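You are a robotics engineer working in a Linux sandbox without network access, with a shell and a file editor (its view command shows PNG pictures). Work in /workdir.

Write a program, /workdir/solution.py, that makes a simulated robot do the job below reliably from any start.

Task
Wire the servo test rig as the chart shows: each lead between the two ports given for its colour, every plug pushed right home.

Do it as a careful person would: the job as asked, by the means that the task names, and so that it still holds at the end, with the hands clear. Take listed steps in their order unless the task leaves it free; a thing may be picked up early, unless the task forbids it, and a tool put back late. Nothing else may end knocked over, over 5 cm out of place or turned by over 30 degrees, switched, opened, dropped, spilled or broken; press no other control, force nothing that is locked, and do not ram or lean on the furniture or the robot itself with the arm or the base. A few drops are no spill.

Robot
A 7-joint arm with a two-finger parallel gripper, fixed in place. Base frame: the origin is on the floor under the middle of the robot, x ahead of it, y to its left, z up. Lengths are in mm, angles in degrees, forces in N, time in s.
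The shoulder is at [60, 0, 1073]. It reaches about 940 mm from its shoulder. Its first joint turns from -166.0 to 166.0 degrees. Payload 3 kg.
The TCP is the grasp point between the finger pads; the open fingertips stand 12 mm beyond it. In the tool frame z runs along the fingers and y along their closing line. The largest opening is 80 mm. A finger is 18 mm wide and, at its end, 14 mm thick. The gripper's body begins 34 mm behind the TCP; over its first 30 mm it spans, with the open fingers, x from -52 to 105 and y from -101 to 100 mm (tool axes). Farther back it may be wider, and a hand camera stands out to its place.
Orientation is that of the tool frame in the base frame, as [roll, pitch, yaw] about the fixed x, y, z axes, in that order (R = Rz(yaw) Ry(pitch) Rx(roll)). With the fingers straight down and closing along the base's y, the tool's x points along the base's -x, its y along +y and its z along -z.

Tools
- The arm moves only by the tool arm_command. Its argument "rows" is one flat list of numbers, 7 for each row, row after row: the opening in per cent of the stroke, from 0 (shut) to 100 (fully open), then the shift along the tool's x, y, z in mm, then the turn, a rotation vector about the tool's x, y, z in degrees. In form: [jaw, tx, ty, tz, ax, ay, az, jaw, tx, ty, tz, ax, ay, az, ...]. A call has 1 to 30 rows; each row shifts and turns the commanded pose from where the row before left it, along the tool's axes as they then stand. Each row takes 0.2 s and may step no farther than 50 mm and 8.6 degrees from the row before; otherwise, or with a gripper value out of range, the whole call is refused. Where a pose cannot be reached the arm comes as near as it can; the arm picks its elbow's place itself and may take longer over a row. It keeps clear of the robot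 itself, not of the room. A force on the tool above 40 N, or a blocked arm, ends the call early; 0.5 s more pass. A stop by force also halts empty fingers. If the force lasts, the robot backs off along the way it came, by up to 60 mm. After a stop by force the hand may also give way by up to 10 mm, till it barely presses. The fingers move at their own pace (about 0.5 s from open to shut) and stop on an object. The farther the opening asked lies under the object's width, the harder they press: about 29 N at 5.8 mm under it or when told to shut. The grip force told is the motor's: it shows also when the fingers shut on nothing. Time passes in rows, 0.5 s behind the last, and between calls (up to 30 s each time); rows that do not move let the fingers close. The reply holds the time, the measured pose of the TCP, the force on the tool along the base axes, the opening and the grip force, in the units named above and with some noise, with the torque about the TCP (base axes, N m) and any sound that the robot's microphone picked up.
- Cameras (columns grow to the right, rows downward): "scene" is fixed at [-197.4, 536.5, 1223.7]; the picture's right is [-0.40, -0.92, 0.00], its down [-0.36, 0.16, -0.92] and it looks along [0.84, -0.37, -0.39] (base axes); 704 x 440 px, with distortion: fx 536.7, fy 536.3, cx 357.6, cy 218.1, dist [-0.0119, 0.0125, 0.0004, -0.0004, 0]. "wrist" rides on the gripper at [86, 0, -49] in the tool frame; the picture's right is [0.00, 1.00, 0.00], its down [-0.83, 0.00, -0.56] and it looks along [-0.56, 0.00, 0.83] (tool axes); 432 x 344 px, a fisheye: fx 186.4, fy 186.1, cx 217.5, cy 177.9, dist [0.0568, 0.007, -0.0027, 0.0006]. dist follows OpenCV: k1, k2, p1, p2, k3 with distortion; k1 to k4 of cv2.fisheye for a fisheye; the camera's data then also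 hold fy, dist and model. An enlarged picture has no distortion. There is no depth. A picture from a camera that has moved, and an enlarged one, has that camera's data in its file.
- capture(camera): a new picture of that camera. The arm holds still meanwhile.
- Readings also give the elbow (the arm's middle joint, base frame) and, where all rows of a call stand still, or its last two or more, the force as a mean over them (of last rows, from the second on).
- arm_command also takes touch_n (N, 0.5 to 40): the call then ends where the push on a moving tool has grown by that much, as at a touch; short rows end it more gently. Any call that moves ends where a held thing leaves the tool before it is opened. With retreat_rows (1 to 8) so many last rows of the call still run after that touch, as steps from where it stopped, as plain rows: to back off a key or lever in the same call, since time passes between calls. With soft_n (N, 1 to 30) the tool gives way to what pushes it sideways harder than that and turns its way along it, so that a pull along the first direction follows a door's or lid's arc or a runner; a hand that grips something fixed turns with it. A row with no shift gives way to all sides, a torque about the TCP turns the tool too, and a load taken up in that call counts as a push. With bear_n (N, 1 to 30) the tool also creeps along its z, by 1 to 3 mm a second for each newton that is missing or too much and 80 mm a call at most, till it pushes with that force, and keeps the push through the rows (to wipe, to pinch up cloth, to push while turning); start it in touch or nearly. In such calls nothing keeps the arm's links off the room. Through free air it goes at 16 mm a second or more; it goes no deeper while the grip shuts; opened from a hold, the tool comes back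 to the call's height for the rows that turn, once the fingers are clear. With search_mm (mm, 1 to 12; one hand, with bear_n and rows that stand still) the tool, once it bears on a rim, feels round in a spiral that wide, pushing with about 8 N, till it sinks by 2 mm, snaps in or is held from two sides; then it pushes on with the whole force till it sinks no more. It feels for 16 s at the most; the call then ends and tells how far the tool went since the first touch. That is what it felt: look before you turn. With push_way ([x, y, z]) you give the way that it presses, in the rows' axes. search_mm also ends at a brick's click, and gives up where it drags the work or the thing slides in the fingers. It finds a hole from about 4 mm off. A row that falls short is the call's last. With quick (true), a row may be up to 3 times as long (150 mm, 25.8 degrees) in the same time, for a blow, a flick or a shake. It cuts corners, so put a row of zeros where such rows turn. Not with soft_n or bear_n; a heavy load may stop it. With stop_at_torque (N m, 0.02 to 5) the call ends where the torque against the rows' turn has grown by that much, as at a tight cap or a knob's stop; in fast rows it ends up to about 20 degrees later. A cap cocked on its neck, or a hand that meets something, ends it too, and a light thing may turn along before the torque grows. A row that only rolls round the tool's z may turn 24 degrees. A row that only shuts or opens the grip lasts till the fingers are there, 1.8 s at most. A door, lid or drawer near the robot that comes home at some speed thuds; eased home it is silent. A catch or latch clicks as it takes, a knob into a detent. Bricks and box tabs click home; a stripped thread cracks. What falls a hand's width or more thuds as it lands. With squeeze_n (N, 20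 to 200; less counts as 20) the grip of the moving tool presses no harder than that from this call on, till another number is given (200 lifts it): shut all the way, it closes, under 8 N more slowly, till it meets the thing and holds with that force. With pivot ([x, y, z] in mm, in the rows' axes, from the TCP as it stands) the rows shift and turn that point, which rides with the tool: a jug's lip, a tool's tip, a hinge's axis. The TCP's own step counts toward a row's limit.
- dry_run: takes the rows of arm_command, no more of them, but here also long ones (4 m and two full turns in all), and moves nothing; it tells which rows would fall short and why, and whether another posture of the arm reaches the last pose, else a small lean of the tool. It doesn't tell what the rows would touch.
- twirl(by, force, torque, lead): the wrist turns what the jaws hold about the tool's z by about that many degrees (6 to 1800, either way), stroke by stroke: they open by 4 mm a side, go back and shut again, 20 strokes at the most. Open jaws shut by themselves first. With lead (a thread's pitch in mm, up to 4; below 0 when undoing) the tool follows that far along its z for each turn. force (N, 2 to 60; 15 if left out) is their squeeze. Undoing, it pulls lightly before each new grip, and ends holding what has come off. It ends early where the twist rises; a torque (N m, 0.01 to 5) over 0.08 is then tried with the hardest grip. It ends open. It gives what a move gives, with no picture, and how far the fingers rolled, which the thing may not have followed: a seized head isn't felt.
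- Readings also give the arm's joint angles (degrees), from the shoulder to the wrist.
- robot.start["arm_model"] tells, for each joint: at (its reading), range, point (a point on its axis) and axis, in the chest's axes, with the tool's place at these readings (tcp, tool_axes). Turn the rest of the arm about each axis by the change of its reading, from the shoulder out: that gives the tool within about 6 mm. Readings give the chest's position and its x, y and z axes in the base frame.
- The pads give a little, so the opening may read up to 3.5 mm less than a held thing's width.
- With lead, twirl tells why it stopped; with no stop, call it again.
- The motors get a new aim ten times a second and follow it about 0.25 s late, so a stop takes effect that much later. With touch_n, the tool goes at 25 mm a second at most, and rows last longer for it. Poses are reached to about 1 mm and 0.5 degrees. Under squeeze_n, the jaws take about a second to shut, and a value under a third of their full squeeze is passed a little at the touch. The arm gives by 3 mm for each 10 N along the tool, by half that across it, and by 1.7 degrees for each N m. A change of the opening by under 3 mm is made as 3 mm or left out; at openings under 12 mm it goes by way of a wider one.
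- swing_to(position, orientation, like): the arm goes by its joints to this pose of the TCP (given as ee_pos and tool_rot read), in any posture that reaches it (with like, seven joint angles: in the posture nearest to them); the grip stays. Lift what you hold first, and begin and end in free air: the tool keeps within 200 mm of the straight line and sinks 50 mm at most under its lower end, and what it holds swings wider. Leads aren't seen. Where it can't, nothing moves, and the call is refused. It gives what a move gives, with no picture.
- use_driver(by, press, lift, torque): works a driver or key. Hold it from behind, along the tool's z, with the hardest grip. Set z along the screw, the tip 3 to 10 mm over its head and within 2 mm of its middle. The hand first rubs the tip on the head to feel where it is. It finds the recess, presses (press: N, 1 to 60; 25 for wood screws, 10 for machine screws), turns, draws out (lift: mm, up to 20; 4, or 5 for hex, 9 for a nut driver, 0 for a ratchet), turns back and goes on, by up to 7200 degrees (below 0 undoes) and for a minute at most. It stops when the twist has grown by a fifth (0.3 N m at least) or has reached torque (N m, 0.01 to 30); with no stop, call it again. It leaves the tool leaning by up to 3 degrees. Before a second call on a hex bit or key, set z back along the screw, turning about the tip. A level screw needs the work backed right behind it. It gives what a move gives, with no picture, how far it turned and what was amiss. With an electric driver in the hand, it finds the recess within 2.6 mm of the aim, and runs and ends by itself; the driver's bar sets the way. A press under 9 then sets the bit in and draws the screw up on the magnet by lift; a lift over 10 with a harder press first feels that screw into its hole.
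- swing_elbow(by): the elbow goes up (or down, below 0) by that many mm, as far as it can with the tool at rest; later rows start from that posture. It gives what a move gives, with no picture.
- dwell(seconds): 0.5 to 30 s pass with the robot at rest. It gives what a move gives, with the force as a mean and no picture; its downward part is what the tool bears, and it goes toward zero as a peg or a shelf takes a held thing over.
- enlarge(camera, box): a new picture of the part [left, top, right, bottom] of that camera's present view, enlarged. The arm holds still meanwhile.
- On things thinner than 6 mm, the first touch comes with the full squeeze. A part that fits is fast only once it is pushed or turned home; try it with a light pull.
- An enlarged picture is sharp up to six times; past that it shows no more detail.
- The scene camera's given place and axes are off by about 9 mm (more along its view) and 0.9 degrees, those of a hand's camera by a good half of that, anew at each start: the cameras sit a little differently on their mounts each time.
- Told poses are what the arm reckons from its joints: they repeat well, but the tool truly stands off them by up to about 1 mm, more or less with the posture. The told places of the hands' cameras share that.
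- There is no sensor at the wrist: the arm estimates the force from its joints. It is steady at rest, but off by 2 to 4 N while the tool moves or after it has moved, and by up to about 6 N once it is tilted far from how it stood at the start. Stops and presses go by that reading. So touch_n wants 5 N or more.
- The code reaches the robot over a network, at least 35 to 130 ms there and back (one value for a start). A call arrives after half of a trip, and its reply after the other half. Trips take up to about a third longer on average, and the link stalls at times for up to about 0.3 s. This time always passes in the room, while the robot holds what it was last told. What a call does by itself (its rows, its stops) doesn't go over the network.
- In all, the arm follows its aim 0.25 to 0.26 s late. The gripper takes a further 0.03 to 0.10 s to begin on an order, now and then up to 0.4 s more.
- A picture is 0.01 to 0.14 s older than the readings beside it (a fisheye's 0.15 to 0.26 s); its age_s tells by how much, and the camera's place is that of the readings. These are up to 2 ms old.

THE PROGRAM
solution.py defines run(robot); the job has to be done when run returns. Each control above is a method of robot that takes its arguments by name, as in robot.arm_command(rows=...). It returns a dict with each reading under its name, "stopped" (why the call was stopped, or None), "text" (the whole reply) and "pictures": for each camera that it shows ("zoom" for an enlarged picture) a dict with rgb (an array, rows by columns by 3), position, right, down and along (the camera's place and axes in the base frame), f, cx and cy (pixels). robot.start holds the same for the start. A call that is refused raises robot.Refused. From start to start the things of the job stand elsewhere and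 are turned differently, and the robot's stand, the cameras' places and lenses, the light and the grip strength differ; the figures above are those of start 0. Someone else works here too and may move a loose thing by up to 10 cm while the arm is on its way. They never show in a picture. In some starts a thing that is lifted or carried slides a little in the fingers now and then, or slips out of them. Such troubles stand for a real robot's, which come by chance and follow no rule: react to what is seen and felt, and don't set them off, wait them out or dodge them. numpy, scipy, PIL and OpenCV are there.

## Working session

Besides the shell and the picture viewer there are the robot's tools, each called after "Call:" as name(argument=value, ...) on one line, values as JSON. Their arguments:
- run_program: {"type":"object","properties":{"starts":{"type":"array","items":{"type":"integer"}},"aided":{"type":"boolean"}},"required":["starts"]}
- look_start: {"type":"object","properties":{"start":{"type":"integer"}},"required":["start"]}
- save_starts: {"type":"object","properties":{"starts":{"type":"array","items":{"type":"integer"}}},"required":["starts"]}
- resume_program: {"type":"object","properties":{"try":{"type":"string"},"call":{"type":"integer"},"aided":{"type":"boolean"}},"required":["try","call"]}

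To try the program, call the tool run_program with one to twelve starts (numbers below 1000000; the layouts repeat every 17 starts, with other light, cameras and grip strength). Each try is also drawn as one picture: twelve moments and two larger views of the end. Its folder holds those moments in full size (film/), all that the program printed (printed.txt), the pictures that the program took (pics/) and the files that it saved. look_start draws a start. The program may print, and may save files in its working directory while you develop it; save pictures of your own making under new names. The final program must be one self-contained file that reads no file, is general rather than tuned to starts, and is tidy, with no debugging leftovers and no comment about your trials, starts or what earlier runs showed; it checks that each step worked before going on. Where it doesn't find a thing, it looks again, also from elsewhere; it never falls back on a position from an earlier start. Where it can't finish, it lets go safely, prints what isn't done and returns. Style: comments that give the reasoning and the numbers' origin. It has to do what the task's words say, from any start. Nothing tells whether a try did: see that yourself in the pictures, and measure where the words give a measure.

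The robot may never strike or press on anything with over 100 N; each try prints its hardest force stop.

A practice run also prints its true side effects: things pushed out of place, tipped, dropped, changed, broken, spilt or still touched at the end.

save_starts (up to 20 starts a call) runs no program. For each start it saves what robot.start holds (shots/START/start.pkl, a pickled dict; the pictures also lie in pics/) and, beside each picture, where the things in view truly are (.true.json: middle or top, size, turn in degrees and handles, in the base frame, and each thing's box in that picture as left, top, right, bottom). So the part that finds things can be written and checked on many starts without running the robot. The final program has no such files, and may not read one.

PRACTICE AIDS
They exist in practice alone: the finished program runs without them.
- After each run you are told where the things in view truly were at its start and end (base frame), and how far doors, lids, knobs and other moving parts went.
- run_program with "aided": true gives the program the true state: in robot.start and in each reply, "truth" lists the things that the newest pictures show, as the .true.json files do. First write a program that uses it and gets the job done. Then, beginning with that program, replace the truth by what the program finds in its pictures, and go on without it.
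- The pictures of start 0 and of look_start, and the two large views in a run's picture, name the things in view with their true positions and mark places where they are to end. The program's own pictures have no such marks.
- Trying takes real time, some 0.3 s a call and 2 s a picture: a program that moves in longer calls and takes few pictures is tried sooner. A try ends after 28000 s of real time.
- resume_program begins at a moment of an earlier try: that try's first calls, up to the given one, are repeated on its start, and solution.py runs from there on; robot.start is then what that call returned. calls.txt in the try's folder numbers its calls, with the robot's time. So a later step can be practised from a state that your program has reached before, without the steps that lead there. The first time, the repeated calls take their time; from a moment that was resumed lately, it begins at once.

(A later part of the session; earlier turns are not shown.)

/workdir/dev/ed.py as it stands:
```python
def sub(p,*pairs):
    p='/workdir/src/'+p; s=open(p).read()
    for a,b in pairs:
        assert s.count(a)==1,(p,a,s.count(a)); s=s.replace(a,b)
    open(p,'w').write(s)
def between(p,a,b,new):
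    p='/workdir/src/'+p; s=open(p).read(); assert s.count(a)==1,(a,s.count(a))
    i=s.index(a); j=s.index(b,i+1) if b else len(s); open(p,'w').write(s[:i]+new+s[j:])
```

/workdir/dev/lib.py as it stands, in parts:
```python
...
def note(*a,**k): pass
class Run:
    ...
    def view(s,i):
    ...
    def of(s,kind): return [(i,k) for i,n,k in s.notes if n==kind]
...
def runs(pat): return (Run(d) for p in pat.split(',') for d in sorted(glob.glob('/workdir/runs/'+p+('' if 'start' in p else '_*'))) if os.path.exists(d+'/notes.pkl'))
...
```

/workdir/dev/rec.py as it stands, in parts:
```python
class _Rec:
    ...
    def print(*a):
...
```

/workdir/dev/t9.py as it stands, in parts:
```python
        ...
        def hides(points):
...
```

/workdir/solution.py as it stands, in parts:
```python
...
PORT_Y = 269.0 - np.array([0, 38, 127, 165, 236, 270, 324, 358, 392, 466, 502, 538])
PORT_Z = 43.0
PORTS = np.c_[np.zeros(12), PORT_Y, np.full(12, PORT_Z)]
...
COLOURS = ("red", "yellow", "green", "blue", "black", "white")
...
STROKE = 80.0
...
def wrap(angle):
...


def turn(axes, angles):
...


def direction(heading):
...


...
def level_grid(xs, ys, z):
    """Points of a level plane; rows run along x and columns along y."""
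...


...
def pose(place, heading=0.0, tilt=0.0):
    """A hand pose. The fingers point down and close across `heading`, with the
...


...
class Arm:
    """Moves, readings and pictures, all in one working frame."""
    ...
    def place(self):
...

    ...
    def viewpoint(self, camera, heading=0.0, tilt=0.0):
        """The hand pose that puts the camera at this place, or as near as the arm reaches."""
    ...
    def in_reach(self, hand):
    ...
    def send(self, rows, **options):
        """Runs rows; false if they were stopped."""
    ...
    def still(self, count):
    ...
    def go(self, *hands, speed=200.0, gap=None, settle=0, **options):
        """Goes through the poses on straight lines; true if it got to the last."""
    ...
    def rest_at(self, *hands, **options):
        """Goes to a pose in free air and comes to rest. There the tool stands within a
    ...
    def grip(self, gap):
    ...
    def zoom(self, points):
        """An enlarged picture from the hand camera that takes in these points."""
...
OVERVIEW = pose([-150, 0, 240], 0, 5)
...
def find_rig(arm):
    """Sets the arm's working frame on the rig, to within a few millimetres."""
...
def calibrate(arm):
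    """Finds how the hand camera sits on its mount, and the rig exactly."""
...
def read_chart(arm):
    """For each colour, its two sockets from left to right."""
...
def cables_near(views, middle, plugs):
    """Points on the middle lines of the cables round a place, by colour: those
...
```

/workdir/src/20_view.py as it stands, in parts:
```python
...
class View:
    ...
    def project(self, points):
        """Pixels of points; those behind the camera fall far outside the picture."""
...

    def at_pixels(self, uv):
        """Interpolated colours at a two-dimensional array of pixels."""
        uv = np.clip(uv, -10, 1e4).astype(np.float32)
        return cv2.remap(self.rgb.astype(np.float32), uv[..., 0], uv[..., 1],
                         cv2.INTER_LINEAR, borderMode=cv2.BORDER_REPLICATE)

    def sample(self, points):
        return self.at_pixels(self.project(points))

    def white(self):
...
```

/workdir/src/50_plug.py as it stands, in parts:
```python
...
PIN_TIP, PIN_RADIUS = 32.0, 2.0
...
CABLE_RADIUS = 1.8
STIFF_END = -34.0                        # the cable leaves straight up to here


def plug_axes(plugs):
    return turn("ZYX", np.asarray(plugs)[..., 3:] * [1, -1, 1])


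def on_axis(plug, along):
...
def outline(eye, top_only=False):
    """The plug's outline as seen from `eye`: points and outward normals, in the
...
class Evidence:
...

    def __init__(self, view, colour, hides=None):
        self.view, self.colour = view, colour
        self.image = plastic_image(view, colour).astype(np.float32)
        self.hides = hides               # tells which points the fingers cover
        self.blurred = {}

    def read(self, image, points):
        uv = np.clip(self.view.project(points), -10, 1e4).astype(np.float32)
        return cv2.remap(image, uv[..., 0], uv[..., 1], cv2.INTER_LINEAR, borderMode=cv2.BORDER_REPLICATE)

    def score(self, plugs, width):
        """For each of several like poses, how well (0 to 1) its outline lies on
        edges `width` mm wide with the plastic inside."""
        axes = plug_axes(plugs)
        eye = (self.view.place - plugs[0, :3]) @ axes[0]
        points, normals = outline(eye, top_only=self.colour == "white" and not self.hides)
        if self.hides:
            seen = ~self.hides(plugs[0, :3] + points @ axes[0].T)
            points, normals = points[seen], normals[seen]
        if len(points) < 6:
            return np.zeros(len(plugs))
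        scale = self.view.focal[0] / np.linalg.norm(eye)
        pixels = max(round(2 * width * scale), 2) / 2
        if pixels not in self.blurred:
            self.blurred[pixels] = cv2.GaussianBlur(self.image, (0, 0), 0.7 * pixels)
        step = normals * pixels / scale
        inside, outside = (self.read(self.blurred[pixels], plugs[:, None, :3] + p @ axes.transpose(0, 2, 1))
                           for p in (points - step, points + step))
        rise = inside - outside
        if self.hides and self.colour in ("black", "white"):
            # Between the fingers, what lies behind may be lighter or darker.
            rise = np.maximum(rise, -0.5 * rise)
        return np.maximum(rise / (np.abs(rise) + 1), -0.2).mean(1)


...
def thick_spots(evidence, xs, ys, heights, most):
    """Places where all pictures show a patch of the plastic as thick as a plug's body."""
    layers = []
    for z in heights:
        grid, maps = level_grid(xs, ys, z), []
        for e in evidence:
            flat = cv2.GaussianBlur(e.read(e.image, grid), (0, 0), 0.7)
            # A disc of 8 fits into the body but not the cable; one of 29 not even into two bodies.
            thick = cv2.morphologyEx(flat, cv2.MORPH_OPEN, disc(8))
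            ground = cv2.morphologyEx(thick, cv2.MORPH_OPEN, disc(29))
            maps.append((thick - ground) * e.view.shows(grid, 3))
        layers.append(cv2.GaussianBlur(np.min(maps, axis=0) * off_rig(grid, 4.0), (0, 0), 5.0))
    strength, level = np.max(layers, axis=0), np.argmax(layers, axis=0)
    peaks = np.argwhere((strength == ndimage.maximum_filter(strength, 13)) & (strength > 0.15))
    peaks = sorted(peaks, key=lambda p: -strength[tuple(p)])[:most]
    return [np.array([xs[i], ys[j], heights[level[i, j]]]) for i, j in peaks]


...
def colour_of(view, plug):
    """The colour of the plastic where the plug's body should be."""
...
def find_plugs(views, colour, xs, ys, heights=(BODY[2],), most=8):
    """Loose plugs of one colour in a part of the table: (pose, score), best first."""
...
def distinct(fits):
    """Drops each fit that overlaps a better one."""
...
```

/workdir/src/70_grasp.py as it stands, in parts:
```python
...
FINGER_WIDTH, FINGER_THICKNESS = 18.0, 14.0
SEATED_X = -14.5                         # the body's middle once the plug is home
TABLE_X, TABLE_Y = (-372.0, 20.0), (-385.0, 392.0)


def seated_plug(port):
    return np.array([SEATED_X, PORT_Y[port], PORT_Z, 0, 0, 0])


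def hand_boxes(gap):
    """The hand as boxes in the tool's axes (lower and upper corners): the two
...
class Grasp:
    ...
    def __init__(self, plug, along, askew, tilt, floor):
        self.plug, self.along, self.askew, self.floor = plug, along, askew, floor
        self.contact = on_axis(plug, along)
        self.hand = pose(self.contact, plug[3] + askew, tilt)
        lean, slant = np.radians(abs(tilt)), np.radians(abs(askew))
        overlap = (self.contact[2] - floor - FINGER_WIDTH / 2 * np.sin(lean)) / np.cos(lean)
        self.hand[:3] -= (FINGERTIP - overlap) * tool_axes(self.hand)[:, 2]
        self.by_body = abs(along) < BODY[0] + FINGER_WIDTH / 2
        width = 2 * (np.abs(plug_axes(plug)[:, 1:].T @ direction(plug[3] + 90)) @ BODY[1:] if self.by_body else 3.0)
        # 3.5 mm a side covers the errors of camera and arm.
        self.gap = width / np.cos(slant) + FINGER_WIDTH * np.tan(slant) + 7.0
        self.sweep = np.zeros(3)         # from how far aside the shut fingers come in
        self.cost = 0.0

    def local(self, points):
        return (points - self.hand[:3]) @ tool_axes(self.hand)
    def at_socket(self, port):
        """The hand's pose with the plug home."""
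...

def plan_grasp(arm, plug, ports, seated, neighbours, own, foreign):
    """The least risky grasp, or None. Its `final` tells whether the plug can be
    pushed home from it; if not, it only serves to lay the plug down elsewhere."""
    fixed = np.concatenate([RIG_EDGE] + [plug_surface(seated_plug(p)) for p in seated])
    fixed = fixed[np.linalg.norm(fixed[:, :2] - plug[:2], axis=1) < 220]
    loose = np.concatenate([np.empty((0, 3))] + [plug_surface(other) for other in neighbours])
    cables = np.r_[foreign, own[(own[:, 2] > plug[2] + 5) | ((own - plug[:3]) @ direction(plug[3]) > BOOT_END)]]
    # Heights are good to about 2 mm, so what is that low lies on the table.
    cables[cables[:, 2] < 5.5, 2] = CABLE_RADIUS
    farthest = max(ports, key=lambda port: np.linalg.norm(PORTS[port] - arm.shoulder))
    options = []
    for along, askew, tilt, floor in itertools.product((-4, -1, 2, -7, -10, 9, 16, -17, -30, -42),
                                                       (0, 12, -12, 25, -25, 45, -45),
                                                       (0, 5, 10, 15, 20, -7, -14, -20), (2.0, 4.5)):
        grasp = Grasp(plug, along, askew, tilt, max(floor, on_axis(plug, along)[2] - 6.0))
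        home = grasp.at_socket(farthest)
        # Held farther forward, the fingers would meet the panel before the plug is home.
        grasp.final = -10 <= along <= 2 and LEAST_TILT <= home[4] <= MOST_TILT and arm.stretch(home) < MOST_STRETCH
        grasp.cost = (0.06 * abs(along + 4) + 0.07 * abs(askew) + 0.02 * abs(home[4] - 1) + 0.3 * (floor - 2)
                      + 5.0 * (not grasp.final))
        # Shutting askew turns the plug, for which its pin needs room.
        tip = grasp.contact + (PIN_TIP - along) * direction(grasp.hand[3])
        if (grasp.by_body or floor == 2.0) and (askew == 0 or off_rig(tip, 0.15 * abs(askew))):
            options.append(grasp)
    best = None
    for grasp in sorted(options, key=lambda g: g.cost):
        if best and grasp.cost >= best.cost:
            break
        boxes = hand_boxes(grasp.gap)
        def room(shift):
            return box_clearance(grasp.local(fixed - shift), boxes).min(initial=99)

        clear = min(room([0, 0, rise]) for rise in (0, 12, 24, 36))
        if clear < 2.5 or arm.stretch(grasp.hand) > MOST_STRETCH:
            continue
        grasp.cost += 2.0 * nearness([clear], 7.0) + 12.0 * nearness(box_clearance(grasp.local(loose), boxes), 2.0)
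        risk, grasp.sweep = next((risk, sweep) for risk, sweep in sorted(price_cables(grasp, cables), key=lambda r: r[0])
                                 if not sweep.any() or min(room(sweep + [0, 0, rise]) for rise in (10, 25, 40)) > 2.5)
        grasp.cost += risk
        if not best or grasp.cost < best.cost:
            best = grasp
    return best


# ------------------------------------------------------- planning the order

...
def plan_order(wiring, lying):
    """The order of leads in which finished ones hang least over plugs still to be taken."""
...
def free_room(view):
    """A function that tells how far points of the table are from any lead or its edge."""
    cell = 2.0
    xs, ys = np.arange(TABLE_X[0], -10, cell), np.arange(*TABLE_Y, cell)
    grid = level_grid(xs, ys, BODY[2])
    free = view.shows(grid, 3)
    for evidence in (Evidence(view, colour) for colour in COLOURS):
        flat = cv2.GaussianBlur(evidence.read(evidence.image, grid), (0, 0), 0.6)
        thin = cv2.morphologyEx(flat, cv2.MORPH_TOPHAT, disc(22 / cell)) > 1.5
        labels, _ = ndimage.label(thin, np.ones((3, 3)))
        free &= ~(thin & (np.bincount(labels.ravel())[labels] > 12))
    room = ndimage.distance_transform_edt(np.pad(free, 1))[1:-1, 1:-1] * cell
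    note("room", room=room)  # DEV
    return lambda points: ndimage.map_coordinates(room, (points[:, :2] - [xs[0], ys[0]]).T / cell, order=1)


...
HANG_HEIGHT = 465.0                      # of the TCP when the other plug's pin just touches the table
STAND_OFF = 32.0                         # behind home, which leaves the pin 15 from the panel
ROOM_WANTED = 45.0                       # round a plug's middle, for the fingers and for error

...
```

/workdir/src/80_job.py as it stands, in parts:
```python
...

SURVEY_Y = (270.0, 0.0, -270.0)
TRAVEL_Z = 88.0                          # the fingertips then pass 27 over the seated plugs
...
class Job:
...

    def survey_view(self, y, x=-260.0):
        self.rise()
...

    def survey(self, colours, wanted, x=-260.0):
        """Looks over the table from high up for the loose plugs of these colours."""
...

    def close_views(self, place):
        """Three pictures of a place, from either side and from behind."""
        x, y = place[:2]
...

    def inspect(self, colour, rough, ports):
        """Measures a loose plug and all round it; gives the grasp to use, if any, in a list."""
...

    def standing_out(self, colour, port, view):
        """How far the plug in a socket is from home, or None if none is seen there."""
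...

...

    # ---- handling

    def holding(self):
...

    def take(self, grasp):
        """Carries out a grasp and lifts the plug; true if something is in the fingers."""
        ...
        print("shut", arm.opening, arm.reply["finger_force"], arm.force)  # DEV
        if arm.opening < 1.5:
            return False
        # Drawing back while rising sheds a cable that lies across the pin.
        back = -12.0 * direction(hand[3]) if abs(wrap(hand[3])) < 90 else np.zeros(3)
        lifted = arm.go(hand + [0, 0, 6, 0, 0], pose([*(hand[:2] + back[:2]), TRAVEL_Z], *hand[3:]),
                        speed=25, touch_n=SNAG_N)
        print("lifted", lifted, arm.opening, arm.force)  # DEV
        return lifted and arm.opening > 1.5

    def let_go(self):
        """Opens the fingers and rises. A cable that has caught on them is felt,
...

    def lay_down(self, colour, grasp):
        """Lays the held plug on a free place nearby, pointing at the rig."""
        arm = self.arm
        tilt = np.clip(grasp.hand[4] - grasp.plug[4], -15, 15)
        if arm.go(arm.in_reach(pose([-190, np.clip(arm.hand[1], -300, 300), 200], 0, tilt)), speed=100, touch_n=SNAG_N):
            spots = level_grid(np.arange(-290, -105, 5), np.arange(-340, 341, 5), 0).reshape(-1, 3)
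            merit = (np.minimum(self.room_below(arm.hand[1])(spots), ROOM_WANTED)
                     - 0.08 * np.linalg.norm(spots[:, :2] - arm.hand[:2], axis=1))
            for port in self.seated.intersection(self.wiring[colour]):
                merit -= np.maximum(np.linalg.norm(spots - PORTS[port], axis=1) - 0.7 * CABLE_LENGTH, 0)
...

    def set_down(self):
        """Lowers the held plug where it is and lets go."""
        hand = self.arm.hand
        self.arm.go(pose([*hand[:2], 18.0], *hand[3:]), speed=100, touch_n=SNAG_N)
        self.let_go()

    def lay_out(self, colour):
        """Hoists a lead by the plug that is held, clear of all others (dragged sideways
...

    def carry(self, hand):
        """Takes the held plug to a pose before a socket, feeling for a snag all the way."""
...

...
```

```bash
cd /workdir && cat > dev/t12.py <<'E'
import sys; sys.path.insert(0,'/workdir/dev')
from lib import *
n=0
for r in runs(sys.argv[1]):
  for kind in('held','seated'):
    for i,k in r.of(kind):
        v=r.view(i); p=k['expected'] if kind=='held' else seated_plug(k['port']); n+=1
        c=[colour_of(v,p-[d,0,0,0,0,0]) for d in (0,10,18)]
        if any(x!=k['colour'] for x in c): print(r.name,i,kind,k['colour'],c)
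print(n)
E
python dev/t12.py 007,008
```

```text
007/16 182 seated yellow ['white', 'white', 'white']
007/16 249 seated yellow ['white', 'white', 'white']
007/2 308 seated yellow ['white', 'yellow', 'yellow']
008/0 119 held green ['green', 'green', 'black']
285
```

```bash
cd /workdir && cp -r src /tmp/src_008 && python - <<'E'
import sys; sys.path.insert(0,'dev')
from ed import *
sub('src/50_plug.py',
("""    def __init__(self, view, colour, hides=None):""","""    def __init__(self, view, colour):"""),
("""        self.hides = hides               # tells which points the fingers cover
""",""),
("""top_only=self.colour == "white" and not self.hides)
        if self.hides:
            seen = ~self.hides(plugs[0, :3] + points @ axes[0].T)
            points, normals = points[seen], normals[seen]
""","""top_only=self.colour == "white")
"""),
("""        if self.hides and self.colour in ("black", "white"):
            # Between the fingers, what lies behind may be lighter or darker.
            rise = np.maximum(rise, -0.5 * rise)
""",""),
("""STIFF_END = -34.0                        # the cable leaves straight up to here
""","""STIFF_END = -34.0                        # the cable leaves straight up to here
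SEATED_X = -14.5                         # the body's middle once the plug is home


def seated_plug(port, out=0.0):
    return np.array([SEATED_X - out, PORT_Y[port], PORT_Z, 0, 0, 0])
"""))
open('src/50_plug.py','a').write('''def standing_out(view, port):
    """How far the plug in a socket is from home, or None if the socket is empty.
    Table, panel and ring all lie behind it, so an edge counts whichever way it steps."""
    home, outs = seated_plug(port), np.arange(0, 14.1, 0.5)
    image = np.log(cv2.GaussianBlur(view.rgb.astype(np.float32), (0, 0), 1.0) + 20)
    places = level_grid(-outs, np.arange(-1.5, 1.6, 0.25), 0).reshape(-1, 1, 3) + home[:3]
    best = np.zeros(len(outs))
    for roll in (0, -12, 12, -25, 25, 45):
        axes = turn("x", roll)
        points, normals = outline((view.place - home[:3]) @ axes)
        inside, outside = (view.sample(places + (points + side * normals) @ axes.T, image) for side in (-0.5, 0.5))
        step = np.abs(inside - outside).max(2)
        best = np.maximum(best, (step / (step + 0.1)).mean(1).reshape(len(outs), -1).max(1))
    # An outline that is really there has an edge nearly all the way round.
    return outs[best.argmax()] if best.max() > 0.58 else None


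''')
sub('src/20_view.py',
('''    def at_pixels(self, uv):
        """Interpolated colours at a two-dimensional array of pixels."""
        uv = np.clip(uv, -10, 1e4).astype(np.float32)
        return cv2.remap(self.rgb.astype(np.float32), uv[..., 0], uv[..., 1],
                         cv2.INTER_LINEAR, borderMode=cv2.BORDER_REPLICATE)

    def sample(self, points):
        return self.at_pixels(self.project(points))
''','''    def sample(self, points, image=None):
        """The picture's values, or those of an image made from it, at a two-dimensional array of points."""
        uv = np.clip(self.project(points), -10, 1e4).astype(np.float32)
        return cv2.remap(self.rgb.astype(np.float32) if image is None else image, uv, None,
                         cv2.INTER_LINEAR, borderMode=cv2.BORDER_REPLICATE)
'''))
sub('src/50_plug.py',
('''    def read(self, image, points):
        uv = np.clip(self.view.project(points), -10, 1e4).astype(np.float32)
        return cv2.remap(image, uv[..., 0], uv[..., 1], cv2.INTER_LINEAR, borderMode=cv2.BORDER_REPLICATE)

''',''),
("self.read(self.blurred[pixels], plugs[:, None, :3] + p @ axes.transpose(0, 2, 1))","self.view.sample(plugs[:, None, :3] + p @ axes.transpose(0, 2, 1), self.blurred[pixels])"),
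("e.read(e.image, grid)","e.view.sample(grid, e.image)"))
sub('src/70_grasp.py',
("evidence.read(evidence.image, grid)","view.sample(grid, evidence.image)"),
("""SEATED_X = -14.5                         # the body's middle once the plug is home
""",""),
('''def seated_plug(port):
    return np.array([SEATED_X, PORT_Y[port], PORT_Z, 0, 0, 0])


''',''),
("""        self.cost = 0.0

""","""        self.back = np.zeros(3)          # how the plug is drawn out before it is lifted
        self.final = False               # whether it can be pushed home from this grasp
        self.cost = 0.0

"""),
('''def plan_grasp(arm, plug, ports, seated, neighbours, own, foreign):
    """The least risky grasp, or None. Its `final` tells whether the plug can be
    pushed home from it; if not, it only serves to lay the plug down elsewhere."""
''','''def draw_back(grasp, cables):
    """How far back the plug has to go to come out from under the cables over its front."""
    local = (cables - grasp.contact) @ turn("z", grasp.hand[3])
    front = PIN_TIP - grasp.along + 6.0
    over = local[(local[:, 0] > 0) & (local[:, 0] < front) & (np.abs(local[:, 1]) < 10) & (local[:, 2] > 0)]
    return front - over[:, 0].min(initial=front)


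def plan_grasp(arm, plug, ports, seated, neighbours, own, foreign, tried):
    """The least risky grasp, or None. One that is not final only serves to lay the
    plug down elsewhere. `tried` holds the hand poses of earlier grasps, not to be repeated."""
'''),
("""                      + 5.0 * (not grasp.final))
""","""                      + 5.0 * (not grasp.final) + 5.0 * np.all(np.abs(tried - grasp.hand) < [5, 5, 9, 9, 45], axis=1).sum())
"""),
("""        grasp.cost += risk
""","""        grasp.cost += risk
        for length in np.linspace(0, draw_back(grasp, foreign), 6):
            back = -length * direction(grasp.hand[3])
            if min(room(back + [0, 0, rise]) for rise in (3, 18, 36)) < 2.5:
                break
            grasp.back = back
"""),
("STAND_OFF = 32.0                         # behind home, which leaves the pin 15 from the panel","STAND_OFF = 40.0                         # behind home, which leaves the pin 23 from the panel"),
("ROOM_WANTED = 45.0 ","ROOM_WANTED = 55.0 "))

between('src/80_job.py','SURVEY_Y =','    def survey_view','''SURVEY_X = (-260.0, -330.0, -190.0)      # each new search looks from another of these
SURVEY_Y = (270.0, 0.0, -270.0)
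TRAVEL_Z = 88.0                          # the fingertips then pass 27 over the seated plugs
SNAG_N = 10.0                            # the force reading wanders by up to 6 N
PUSH_N = 30.0                            # push fits take up to 24 N, plus that error
HELD_OPENING = (9.5, 13.0)               # the 12 mm body reads 11.1 between the soft pads
EMPTY_OPENING = 1.5                      # under this not even a cable is held
SOCKET_GAP = 19.0                        # opened so far, the fingers fit between plugs 34 apart
HOME_SLACK = 3.5                         # a plug that has not snapped in stands out by 5 or more
TRIES_PER_LEAD, ROUNDS = 7, 4


class Job:
    def __init__(self, arm):
        self.arm = arm
        self.wiring = {}
        self.filled = set()              # sockets with a plug in them
        self.home = set()                # those of them where it is right home
        self.lying = {colour: [] for colour in COLOURS}       # (pose, score) of loose plugs
        self.tried = np.empty((0, 5))

    def empty_ports(self, colour):
        return [port for port in self.wiring[colour] if port not in self.filled]

    def unfinished(self):
        return [colour for colour in COLOURS if not self.wiring or not self.home.issuperset(self.wiring[colour])]

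    # ---- looking

''')
between('src/80_job.py','    def survey_view','    def close_views','''    def survey(self, colours, near_y, x=SURVEY_X[0], thorough=False):
        """Looks over the table from high up for the loose plugs of these colours."""
        fits = {colour: [] for colour in colours}
        first = float(np.clip(near_y, SURVEY_Y[-1], SURVEY_Y[0]))
        for y in [first] + sorted((y for y in SURVEY_Y if abs(y - first) > 30), key=lambda y: abs(y - first)):
            self.arm.rest_at(self.arm.viewpoint([x, 0.9 * y, 330], 0, -12), gap=STROKE)
            view = self.arm.zoom([[-380, y, 0], [0, y, 0], [-190, y - 200, 0], [-190, y + 200, 0]])
            ys = np.arange(max(y - 190, TABLE_Y[0]), min(y + 190, TABLE_Y[1]))
            for colour in colours:
                fits[colour] = distinct(fits[colour] + find_plugs([view], colour, np.arange(*TABLE_X), ys))
            # Shadows and the light between them can pass for black and white plugs, but not so well.
            if not thorough and all(sum(score > 0.66 for _, score in fits[colour]) >= len(self.empty_ports(colour))
                                    for colour in colours):
                break
        for colour in colours:
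            self.lying[colour] = [fit for fit in fits[colour][:4] if fit[1] > 0.35]
            print("survey", colour, [(p[[0, 1, 3]].round(), round(s, 2)) for p, s in self.lying[colour]])  # DEV

''')
between('src/80_job.py','    def inspect','    # ---- handling','''    def inspect(self, colour, rough, recentre=True):
        """Measures a loose plug and all round it; gives the grasp to use, or None."""
        views = self.close_views(rough)
        xs, ys = (rough[i] + np.arange(-48, 49.0) for i in (0, 1))
        plugs = [(c, plug, score) for c in COLOURS
                 for plug, score in find_plugs(views, c, xs, ys, (6, 11, 16, 22, 30), most=3)]
        mine = [(np.linalg.norm(plug[:2] - rough[:2]) / 100 - score, i)
                for i, (c, plug, score) in enumerate(plugs) if c == colour and score > 0.42]
        print("close", [(c, p, round(s, 2)) for c, p, s in plugs if s > 0.3])  # DEV
        if not mine:
            return None
        _, plug, score = plugs.pop(min(mine)[1])
        if recentre and np.linalg.norm(plug[:2] - rough[:2]) > 22:
            return self.inspect(colour, plug, recentre=False)
        others = [(c, other) for c, other, other_score in plugs if other_score > 0.48]
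        cables = cables_near(views, plug[:3], others + [(colour, plug)])
        own = cables.pop(colour)
        grasp = plan_grasp(self.arm, plug, self.empty_ports(colour), self.filled, [other for _, other in others],
                           own, np.concatenate(list(cables.values())), self.tried)
        if grasp:
            grasp.cost += 25.0 * max(0.53 - score, 0)         # a poor fit may be no plug at all
        note("inspect", colour=colour, plug=plug, others=others, own=own, cables=cables, port=self.empty_ports(colour), seated=set(self.filled), grasp=grasp and vars(grasp))  # DEV
        if grasp: print("grasp", grasp.along, grasp.askew, grasp.hand.round(), "cost %.1f" % grasp.cost, "SWEEP" * int(grasp.sweep.any()), "back %.0f" % np.linalg.norm(grasp.back) * int(grasp.back.any()), grasp.final)  # DEV
        return grasp

    def choose_grasp(self, colour):
        """Inspects the likeliest plugs of a lead till one is easy to take; gives the best grasp, or None."""
        grasps = []
        for plug, _ in self.lying[colour]:
            grasp = self.inspect(colour, plug)
            grasps += [grasp] if grasp else []
            if grasp and grasp.cost < 1.5:
                break
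        return min(grasps, key=lambda g: g.cost, default=None)

    def check(self, port):
        """Looks at a socket and notes its state. Gives how far its plug stands out, or None."""
        self.arm.rest_at(pose([-35, PORT_Y[port], TRAVEL_Z + 12]), gap=STROKE)
        out = standing_out(self.arm.zoom(PORTS[port] + [[10, 25, 0], [-55, -25, 0]]), port)
        print("out", port, out)  # DEV
        note("seated", colour=[c for c in COLOURS if port in self.wiring[c]][0], port=port, out=out)  # DEV
        self.filled.discard(port)
        self.home.discard(port)
        if out is not None:
            self.filled.add(port)
            if out < HOME_SLACK:
                self.home.add(port)
        return out

''')
sub('src/80_job.py',
("""        if arm.opening < 1.5:
            return False
        # Drawing back while rising sheds a cable that lies across the pin.
        back = -12.0 * direction(hand[3]) if abs(wrap(hand[3])) < 90 else np.zeros(3)
        lifted = arm.go(hand + [0, 0, 6, 0, 0], pose([*(hand[:2] + back[:2]), TRAVEL_Z], *hand[3:]),
                        speed=25, touch_n=SNAG_N)
""","""        if arm.opening < EMPTY_OPENING:
            return False
        free = hand + [*grasp.back[:2], 4, 0, 0]
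        # Drawing back further while rising keeps the pin off the rig and sheds what lies across it.
        top = free[:2] - 12.0 * direction(hand[3])[:2] * (abs(wrap(hand[3])) < 90)
        lifted = arm.go(hand + [0, 0, 3, 0, 0], free, pose([*top, TRAVEL_Z], *hand[3:]), speed=25, touch_n=SNAG_N)
"""),
("return lifted and arm.opening > 1.5","return lifted and arm.opening > EMPTY_OPENING"),
("self.seated.intersection","self.filled.intersection"),
('''        """Lowers the held plug where it is and lets go."""
        hand = self.arm.hand
        self.arm.go(pose([*hand[:2], 18.0], *hand[3:]), speed=100, touch_n=SNAG_N)
''','''        """Lowers what is held, if anything, where it is and lets go."""
        hand = self.arm.hand
        if self.arm.gap == 0 and self.arm.opening > EMPTY_OPENING:
            self.arm.go(pose([*hand[:2], 18.0], *hand[3:]), speed=100, touch_n=SNAG_N)
'''),
('''    def lay_down(self, colour, grasp):
        """Lays the held plug on a free place nearby, pointing at the rig."""
        arm = self.arm
        tilt = np.clip(grasp.hand[4] - grasp.plug[4], -15, 15)
        if arm.go(arm.in_reach(pose([-190, np.clip(arm.hand[1], -300, 300), 200], 0, tilt)), speed=100, touch_n=SNAG_N):
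''','''    def lay_down(self, colour, tilt):
        """Lays the held plug, which is level at this tilt, on a free place nearby, pointing at the rig."""
        arm, tilt = self.arm, np.clip(tilt, -15, 15)
        lookout = arm.in_reach(pose([-190, np.clip(arm.hand[1], -300, 300), 200], 0, tilt))
        if arm.opening > EMPTY_OPENING and arm.go(lookout, speed=100, touch_n=SNAG_N):
'''))
s=open('src/80_job.py').read()
s=s[:s.index('    def carry')]+'''    def carry(self, colour, port, home):
        """Takes the held plug before a socket, feeling for a snag all the way.
        True if it is still in the fingers there, and of the right colour."""
        arm, start, end = self.arm, self.arm.hand, home - [STAND_OFF, 0, 0, 0, 0]
        if not (arm.go(pose([min(start[0], -110.0), *start[1:3]], *start[3:]), pose([-110.0, end[1], TRAVEL_Z], *end[3:]),
                       pose([*end[:2], TRAVEL_Z - 10], *end[3:]), end, speed=100, settle=2, touch_n=SNAG_N)
                and self.holding()):
            print("carry failed", arm.place, arm.force, arm.opening, arm.reply["stopped"])  # DEV
            return False
        plug = seated_plug(port, STAND_OFF)
        view = arm.zoom(plug[:3] + 28 * np.r_[np.eye(3), -np.eye(3)])
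        note("held", colour=colour, plug=plug, expected=plug + [*(arm.place - arm.hand[:3]), 0, 0, 0])  # DEV
        return any(colour_of(view, seated_plug(port, STAND_OFF + slid)) == colour for slid in (0, 10))

    def press(self, **options):
        """Presses the held plug toward the rig; true if it is heard to snap home."""
        arm = self.arm
        arm.send(arm.still(10), bear_n=PUSH_N, push_way=arm.axes[0].tolist(), **options)
        print("search" if options else "bear", arm.place - self.dev_home[:3], arm.force, arm.reply.get("heard"), arm.reply["stopped"])  # DEV
        return "snap" in str(arm.reply.get("heard"))

    def push_in(self, home):
        """Pushes the held plug into the socket before it, `home` being the hand's pose
        at the end. True if the pin is in the hole, if maybe not all the way."""
        arm = self.arm
        self.dev_home = home  # DEV
        # The snap comes 6 before home. The pin's spring takes some 7 N on entering; more is the panel.
        arm.go(home - [7, 0, 0, 0, 0], speed=12, touch_n=12)
        print("entered %.1f" % (17 + arm.place[0] - home[0]), arm.place - home[:3], arm.force, bool(arm.reply["stopped"]))  # DEV
        if (not arm.reply["stopped"] and self.press()) or self.press(search_mm=5):
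            return True
        found = "sank" in str(arm.reply["stopped"])
        if found:
            self.press()
        return found

    def leave_socket(self):
        self.arm.grip(SOCKET_GAP)
        # Backward, because a press may leave the aim some millimetres deep in the panel.
        self.arm.go(self.arm.hand + [-7, 0, 16, 0, 0], self.arm.hand + [-20, 0, 40, 0, 0], speed=90)

    def grip_at_socket(self, port, out):
        """Takes hold of a plug that stands in its socket."""
        hand = pose(on_axis(seated_plug(port, out), -4.0) + [0, 0, 7])
        self.dev_home = hand + [out, 0, 0, 0, 0]  # DEV
        self.arm.go(pose([*hand[:2], TRAVEL_Z]), gap=SOCKET_GAP)
        if not self.arm.go(hand, speed=25, touch_n=SNAG_N):
            return False
        self.arm.grip(0)
        print("regrip", self.arm.opening)  # DEV
        return self.holding()

    def finish(self, port):
        """Sees that the plug in a socket is right home. One that went in at a slant
        binds; let go, it straightens, and can then be pushed on with a new grip."""
        out = self.check(port)
        for _ in range(3):
            if out is None or port in self.home:
                return
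            if self.grip_at_socket(port, out) and not self.press():
                self.press(search_mm=2)
            self.leave_socket()
            out = self.check(port)

    def plug_in(self, colour, homes):
        """Takes the held plug to a socket and pushes it in. `homes` holds, for each
        empty socket of its lead, the hand's pose with the plug home there."""
        port = next(iter(homes)) if len(homes) == 1 else self.lay_out(colour)
        if port is None:
            return self.draw_out()
        if not self.carry(colour, port, homes[port]):
            return self.lay_down(colour, homes[port][4])
        if not self.push_in(homes[port]):
            self.arm.rest_at(self.arm.hand - [STAND_OFF, 0, 0, 0, 0], speed=60)
            return self.lay_down(colour, homes[port][4])
        self.leave_socket()
        self.finish(port)

    def draw_out(self):
        """A lead that catches when hoisted lies under plugged ones; near the table it slides out from under them."""
        hand = self.arm.hand
        if self.arm.opening > EMPTY_OPENING:
            self.arm.go(pose([*hand[:2], 60], *hand[3:]), pose([-290, np.clip(hand[1], -300, 300), 60], *hand[3:]),
                        speed=100, touch_n=SNAG_N)
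        self.set_down()

    def replug(self, colour, port):
        """Pulls a plug out of its socket and starts over with it."""
        arm = self.arm
        out = self.check(port)
        print("REPLUG", port)  # DEV
        if out is None:
            return
        if self.grip_at_socket(port, out):
            home = arm.hand + [out, 0, 0, 0, 0]
            pulled = arm.go(home - [STAND_OFF + 20, 0, 0, 0, 0], speed=15, touch_n=PUSH_N)
            print("pulled", pulled, arm.place, arm.force, arm.opening, arm.reply["stopped"])  # DEV
            if pulled and self.holding():
                self.filled.discard(port)
                self.home.discard(port)
                return self.plug_in(colour, {other: home + [0, PORT_Y[other] - PORT_Y[port], 0, 0, 0]
                                             for other in self.empty_ports(colour)})
        self.let_go()
        self.finish(port)

    # ---- the job

    def connect(self, colour, grasp):
        """One try at one loose plug."""
        self.tried = np.r_[self.tried, [grasp.hand]]
        if not self.take(grasp):
            self.set_down()
        elif grasp.final and self.holding():
            self.plug_in(colour, {port: grasp.at_socket(port) for port in self.empty_ports(colour)})
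        else:
            self.lay_down(colour, grasp.hand[4] - grasp.plug[4])

    def wire(self, colour):
        """Plugs in both ends of a lead that has just been surveyed."""
        misses = 0
        for attempt in range(TRIES_PER_LEAD):
            ports = self.empty_ports(colour)
            if not ports or misses == len(SURVEY_X):
                return
            if attempt:
                self.survey([colour], PORT_Y[ports].mean(), SURVEY_X[misses], thorough=misses > 0)
            print("=====", colour, ports)  # DEV
            grasp = self.choose_grasp(colour)
            if grasp:
                self.connect(colour, grasp)
            else:
                misses += 1

    def do(self):
        find_rig(self.arm)
        calibrate(self.arm)
        note("cal", origin=self.arm.frame.origin, yaw=self.arm.frame.yaw, mount=self.arm.mount)  # DEV
        self.wiring = read_chart(self.arm)
        for _ in range(ROUNDS):
            waiting = self.unfinished()
            # What a whole round has left undone is begun anew: a plug that will not go home
            # is pulled out, and so is a lone one, by which its other end can be laid out again.
            for colour in waiting:
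                for port in sorted(self.filled.intersection(self.wiring[colour])):
                    if port not in self.home or self.empty_ports(colour):
                        self.replug(colour, port)
            while waiting:
                # Handling one lead shifts others, so the order is planned afresh each time.
                self.survey(waiting, np.copysign(SURVEY_Y[0], self.arm.place[1]))
                lying = {c: [plug for plug, _ in self.lying[c][:len(self.empty_ports(c))]] for c in waiting}
                colour = plan_order(self.wiring, lying)[0]
                waiting.remove(colour)
                self.wire(colour)
            print("===== check")  # DEV
            for port in range(len(PORTS)):
                self.finish(port)
            if not self.unfinished():
                return


def run(robot):
    job = Job(Arm(robot))
    try:
        job.do()
    except GiveUp as reason:
        print("Stopped:", reason)
    job.arm.go(OVERVIEW)
    left = job.unfinished()
    print("Not wired: " + ", ".join(left) if left else "All six leads are wired, and every plug is seen to be home.")
'''
open('src/80_job.py','w').write(s)
E
cat > dev/brief.py <<'E'
import sys,re,glob
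# one line per attempt; -a shows the uneventful ones too
for p in sys.argv[1].split(','):
  for d in sorted(glob.glob('/workdir/runs/'+p+('' if 'start' in p else '_*'))):
    lines=['']; order=[]
    for l in open(d+'/printed.txt'):
        m=re.match(r'\[(\d+) (\d+)s\] (\S+) ?(.*)',l)
        if not m:
            if not l.startswith(('...','real')): lines.append('!'+l.rstrip()[:200])
            continue
        i,t,k,rest=m.groups(); rest=re.sub(r'\s+',' ',rest).replace('[ ','[').replace(' ]',']')
        rest=re.sub(r'stopped in row \d+: the force on the tool changed.*','TOUCH',rest); rest=re.sub(r'stopped in row \d+: it sank.*','sank',rest)
        rest=re.sub(r'stopped in row \d+: the force on the tool passed its limit at (\d+).*',r'LIMIT\1',rest); rest=re.sub(r'\.(?=[ \]])','',rest)
        if k=='=====': lines.append(i+' '+rest); order+=[rest[:3]]*(order[-1:]!=[rest[:3]]); continue
        if k in('match','cal','chart','survey','close','aligned','ring'): continue
        elif k=='grasp': a='%s '%i+rest.replace(' True','').replace('cost ','c').replace('False','NOTFINAL').replace('SWEEP','sweep')
        elif k=='down': a='down '+rest if 'TOUCH' in rest or 'LIMIT' in rest else ''
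        elif k=='shut': a=rest.split()[0]; a+='' if 10<float(a)<13 else '!'
        elif k=='lifted': a='' if rest.startswith('True') else 'LIFT '+rest
        elif k=='entered': a='e'+rest.split()[0]
        elif k in('search','bear'): a=k[0]+re.search(r'\[.*?\]',rest).group()+('' if 'snap' in rest else ' NOSNAP'+' sank'*('sank' in rest))+' LIMIT'*('LIMIT' in rest)
        elif k=='layout': a='l'+rest.split(']')[0]+']'
        elif k=='out': o=rest.split()[1]; a='OUT '+rest if o=='None' or float(o)>2.6 else ''
        elif k=='All': a=''; order.append('DONE')
        else: a=k+' '+rest.replace(' None','')+'!'
        if a: lines[-1]+=' |'+a
    print('##',d.split('/')[-1],t+'s',' '.join(order))
    for l in lines:
        if l and ('-a' in sys.argv or re.search('[A-Z]{3}|!',l) or ('|e' not in l and 'check' not in l)): print(l)
E
sh mk.sh; python -m pyflakes solution.py 2>&1 | head; cat dev/t7.py; python -c "
import sys; sys.path.insert(0,'dev')
from lib import *
r=Run('008_start3'); a=r.arm()
for i,k in r.of('inspect'):
    t=time.time(); g=plan_grasp(a,k['plug'],k['port'],k['seated'],[o for _,o in k['others']],k['own'],np.concatenate(list(k['cables'].values())),np.empty((0,5)))
    if g.back.any(): print(i,g.back,g.cost,time.time()-t)
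print([standing_out(r.view(i),k['port']) for i,k in r.of('seated')])
v=r.view(17); print(find_plugs([v],'red',np.arange(*TABLE_X),np.arange(80,390)))
"
```

```text
python3.13: No module named pyflakes
import sys; sys.path.insert(0,'/workdir/dev')
from lib import *
r=Run('007_start0'); room=free_room(r.view(19))
for p in ([0,5],[3,4],[8,9]): print(plan_layout(room,p))
for d,i in (('007_start0',176),('007_start5',138),('007_start5',421)):
    r=Run(d); k=dict(r.of('inspect'))[i]; vs=r.views_before(i,3); p=k['plug']; t=time.time()
    f=find_plugs(vs,k['colour'],p[0]+np.arange(-48,49.),p[1]+np.arange(-48,49.),(6,11,16,22,30),3); print(f,time.time()-t)
    cb=cables_near(vs,p[:3],[(k['colour'],q) for q,s in f]); print({c:len(v) for c,v in cb.items()})
    own=cb.pop(k['colour']); g=plan_grasp(r.arm(),f[0][0],[1,2],set(),[q for q,s in f[1:]],own,np.concatenate(list(cb.values()))); print(g.along,g.askew,g.cost,time.time()-t)
print(plan_order(dict(green=[8,9],red=[1,2]),dict(green=[p,p],red=[])))Traceback (most recent call last):
  File "<stdin>", line 3, in <module>
  File "/workdir/dev/ed.py", line 2, in sub
    p='/workdir/src/'+p; s=open(p).read()
                           ~~~~^^^
FileNotFoundError: [Errno 2] No such file or directory: '/workdir/src/src/50_plug.py'
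Traceback (most recent call last):
  File "<string>", line 6, in <module>
    t=time.time(); g=plan_grasp(a,k['plug'],k['port'],k['seated'],[o for _,o in k['others']],k['own'],np.concatenate(list(k['cables'].values())),np.empty((0,5)))
                     ~~~~~~~~~~^^^^^^^^^^^^^^^^^^^^^^^^^^^^^^^^^^^^^^^^^^^^^^^^^^^^^^^^^^^^^^^^^^^^^^^^^^^^^^^^^^^^^^^^^^^^^^^^^^^^^^^^^^^^^^^^^^^^^^^^^^^^^^^^^^
TypeError: plan_grasp() takes 7 positional arguments but 8 were given
```

```bash
cd /workdir && cat dev/ed.py; ls -t /tmp/bash_jobs.$UID/ | head -3; d=$(ls -td /tmp/bash_jobs.$UID/*/ | sed -n 2p); ls -la $d
```

```text
def sub(p,*pairs):
    p='/workdir/src/'+p; s=open(p).read()
    for a,b in pairs:
        assert s.count(a)==1,(p,a,s.count(a)); s=s.replace(a,b)
    open(p,'w').write(s)
def between(p,a,b,new):
    p='/workdir/src/'+p; s=open(p).read(); assert s.count(a)==1,(a,s.count(a))
    i=s.index(a); j=s.index(b,i+1) if b else len(s); open(p,'w').write(s[:i]+new+s[j:])
bf6b42af034e
total 108
drwxr-xr-x  9 agent agent  4096 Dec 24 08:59 .
drwxr-xr-x 22 root  root   4096 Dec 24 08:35 ..
drwxr-xr-x  2 agent agent  4096 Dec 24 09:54 dev
-rw-r--r--  1 agent agent    81 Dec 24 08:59 mk.sh
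drwxr-xr-x  2 agent agent  4096 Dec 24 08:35 pics
drwxr-xr-x 33 agent agent  4096 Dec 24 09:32 runs
drwxr-xr-x 19 agent agent  4096 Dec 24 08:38 shots
-rw-r--r--  1 agent agent 65390 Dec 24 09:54 solution.py
drwxr-xr-x  2 agent agent  4096 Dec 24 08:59 src
drwxr-xr-x  3 agent agent  4096 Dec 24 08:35 start0
drwxr-xr-x  2 agent agent  4096 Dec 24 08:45 v
```

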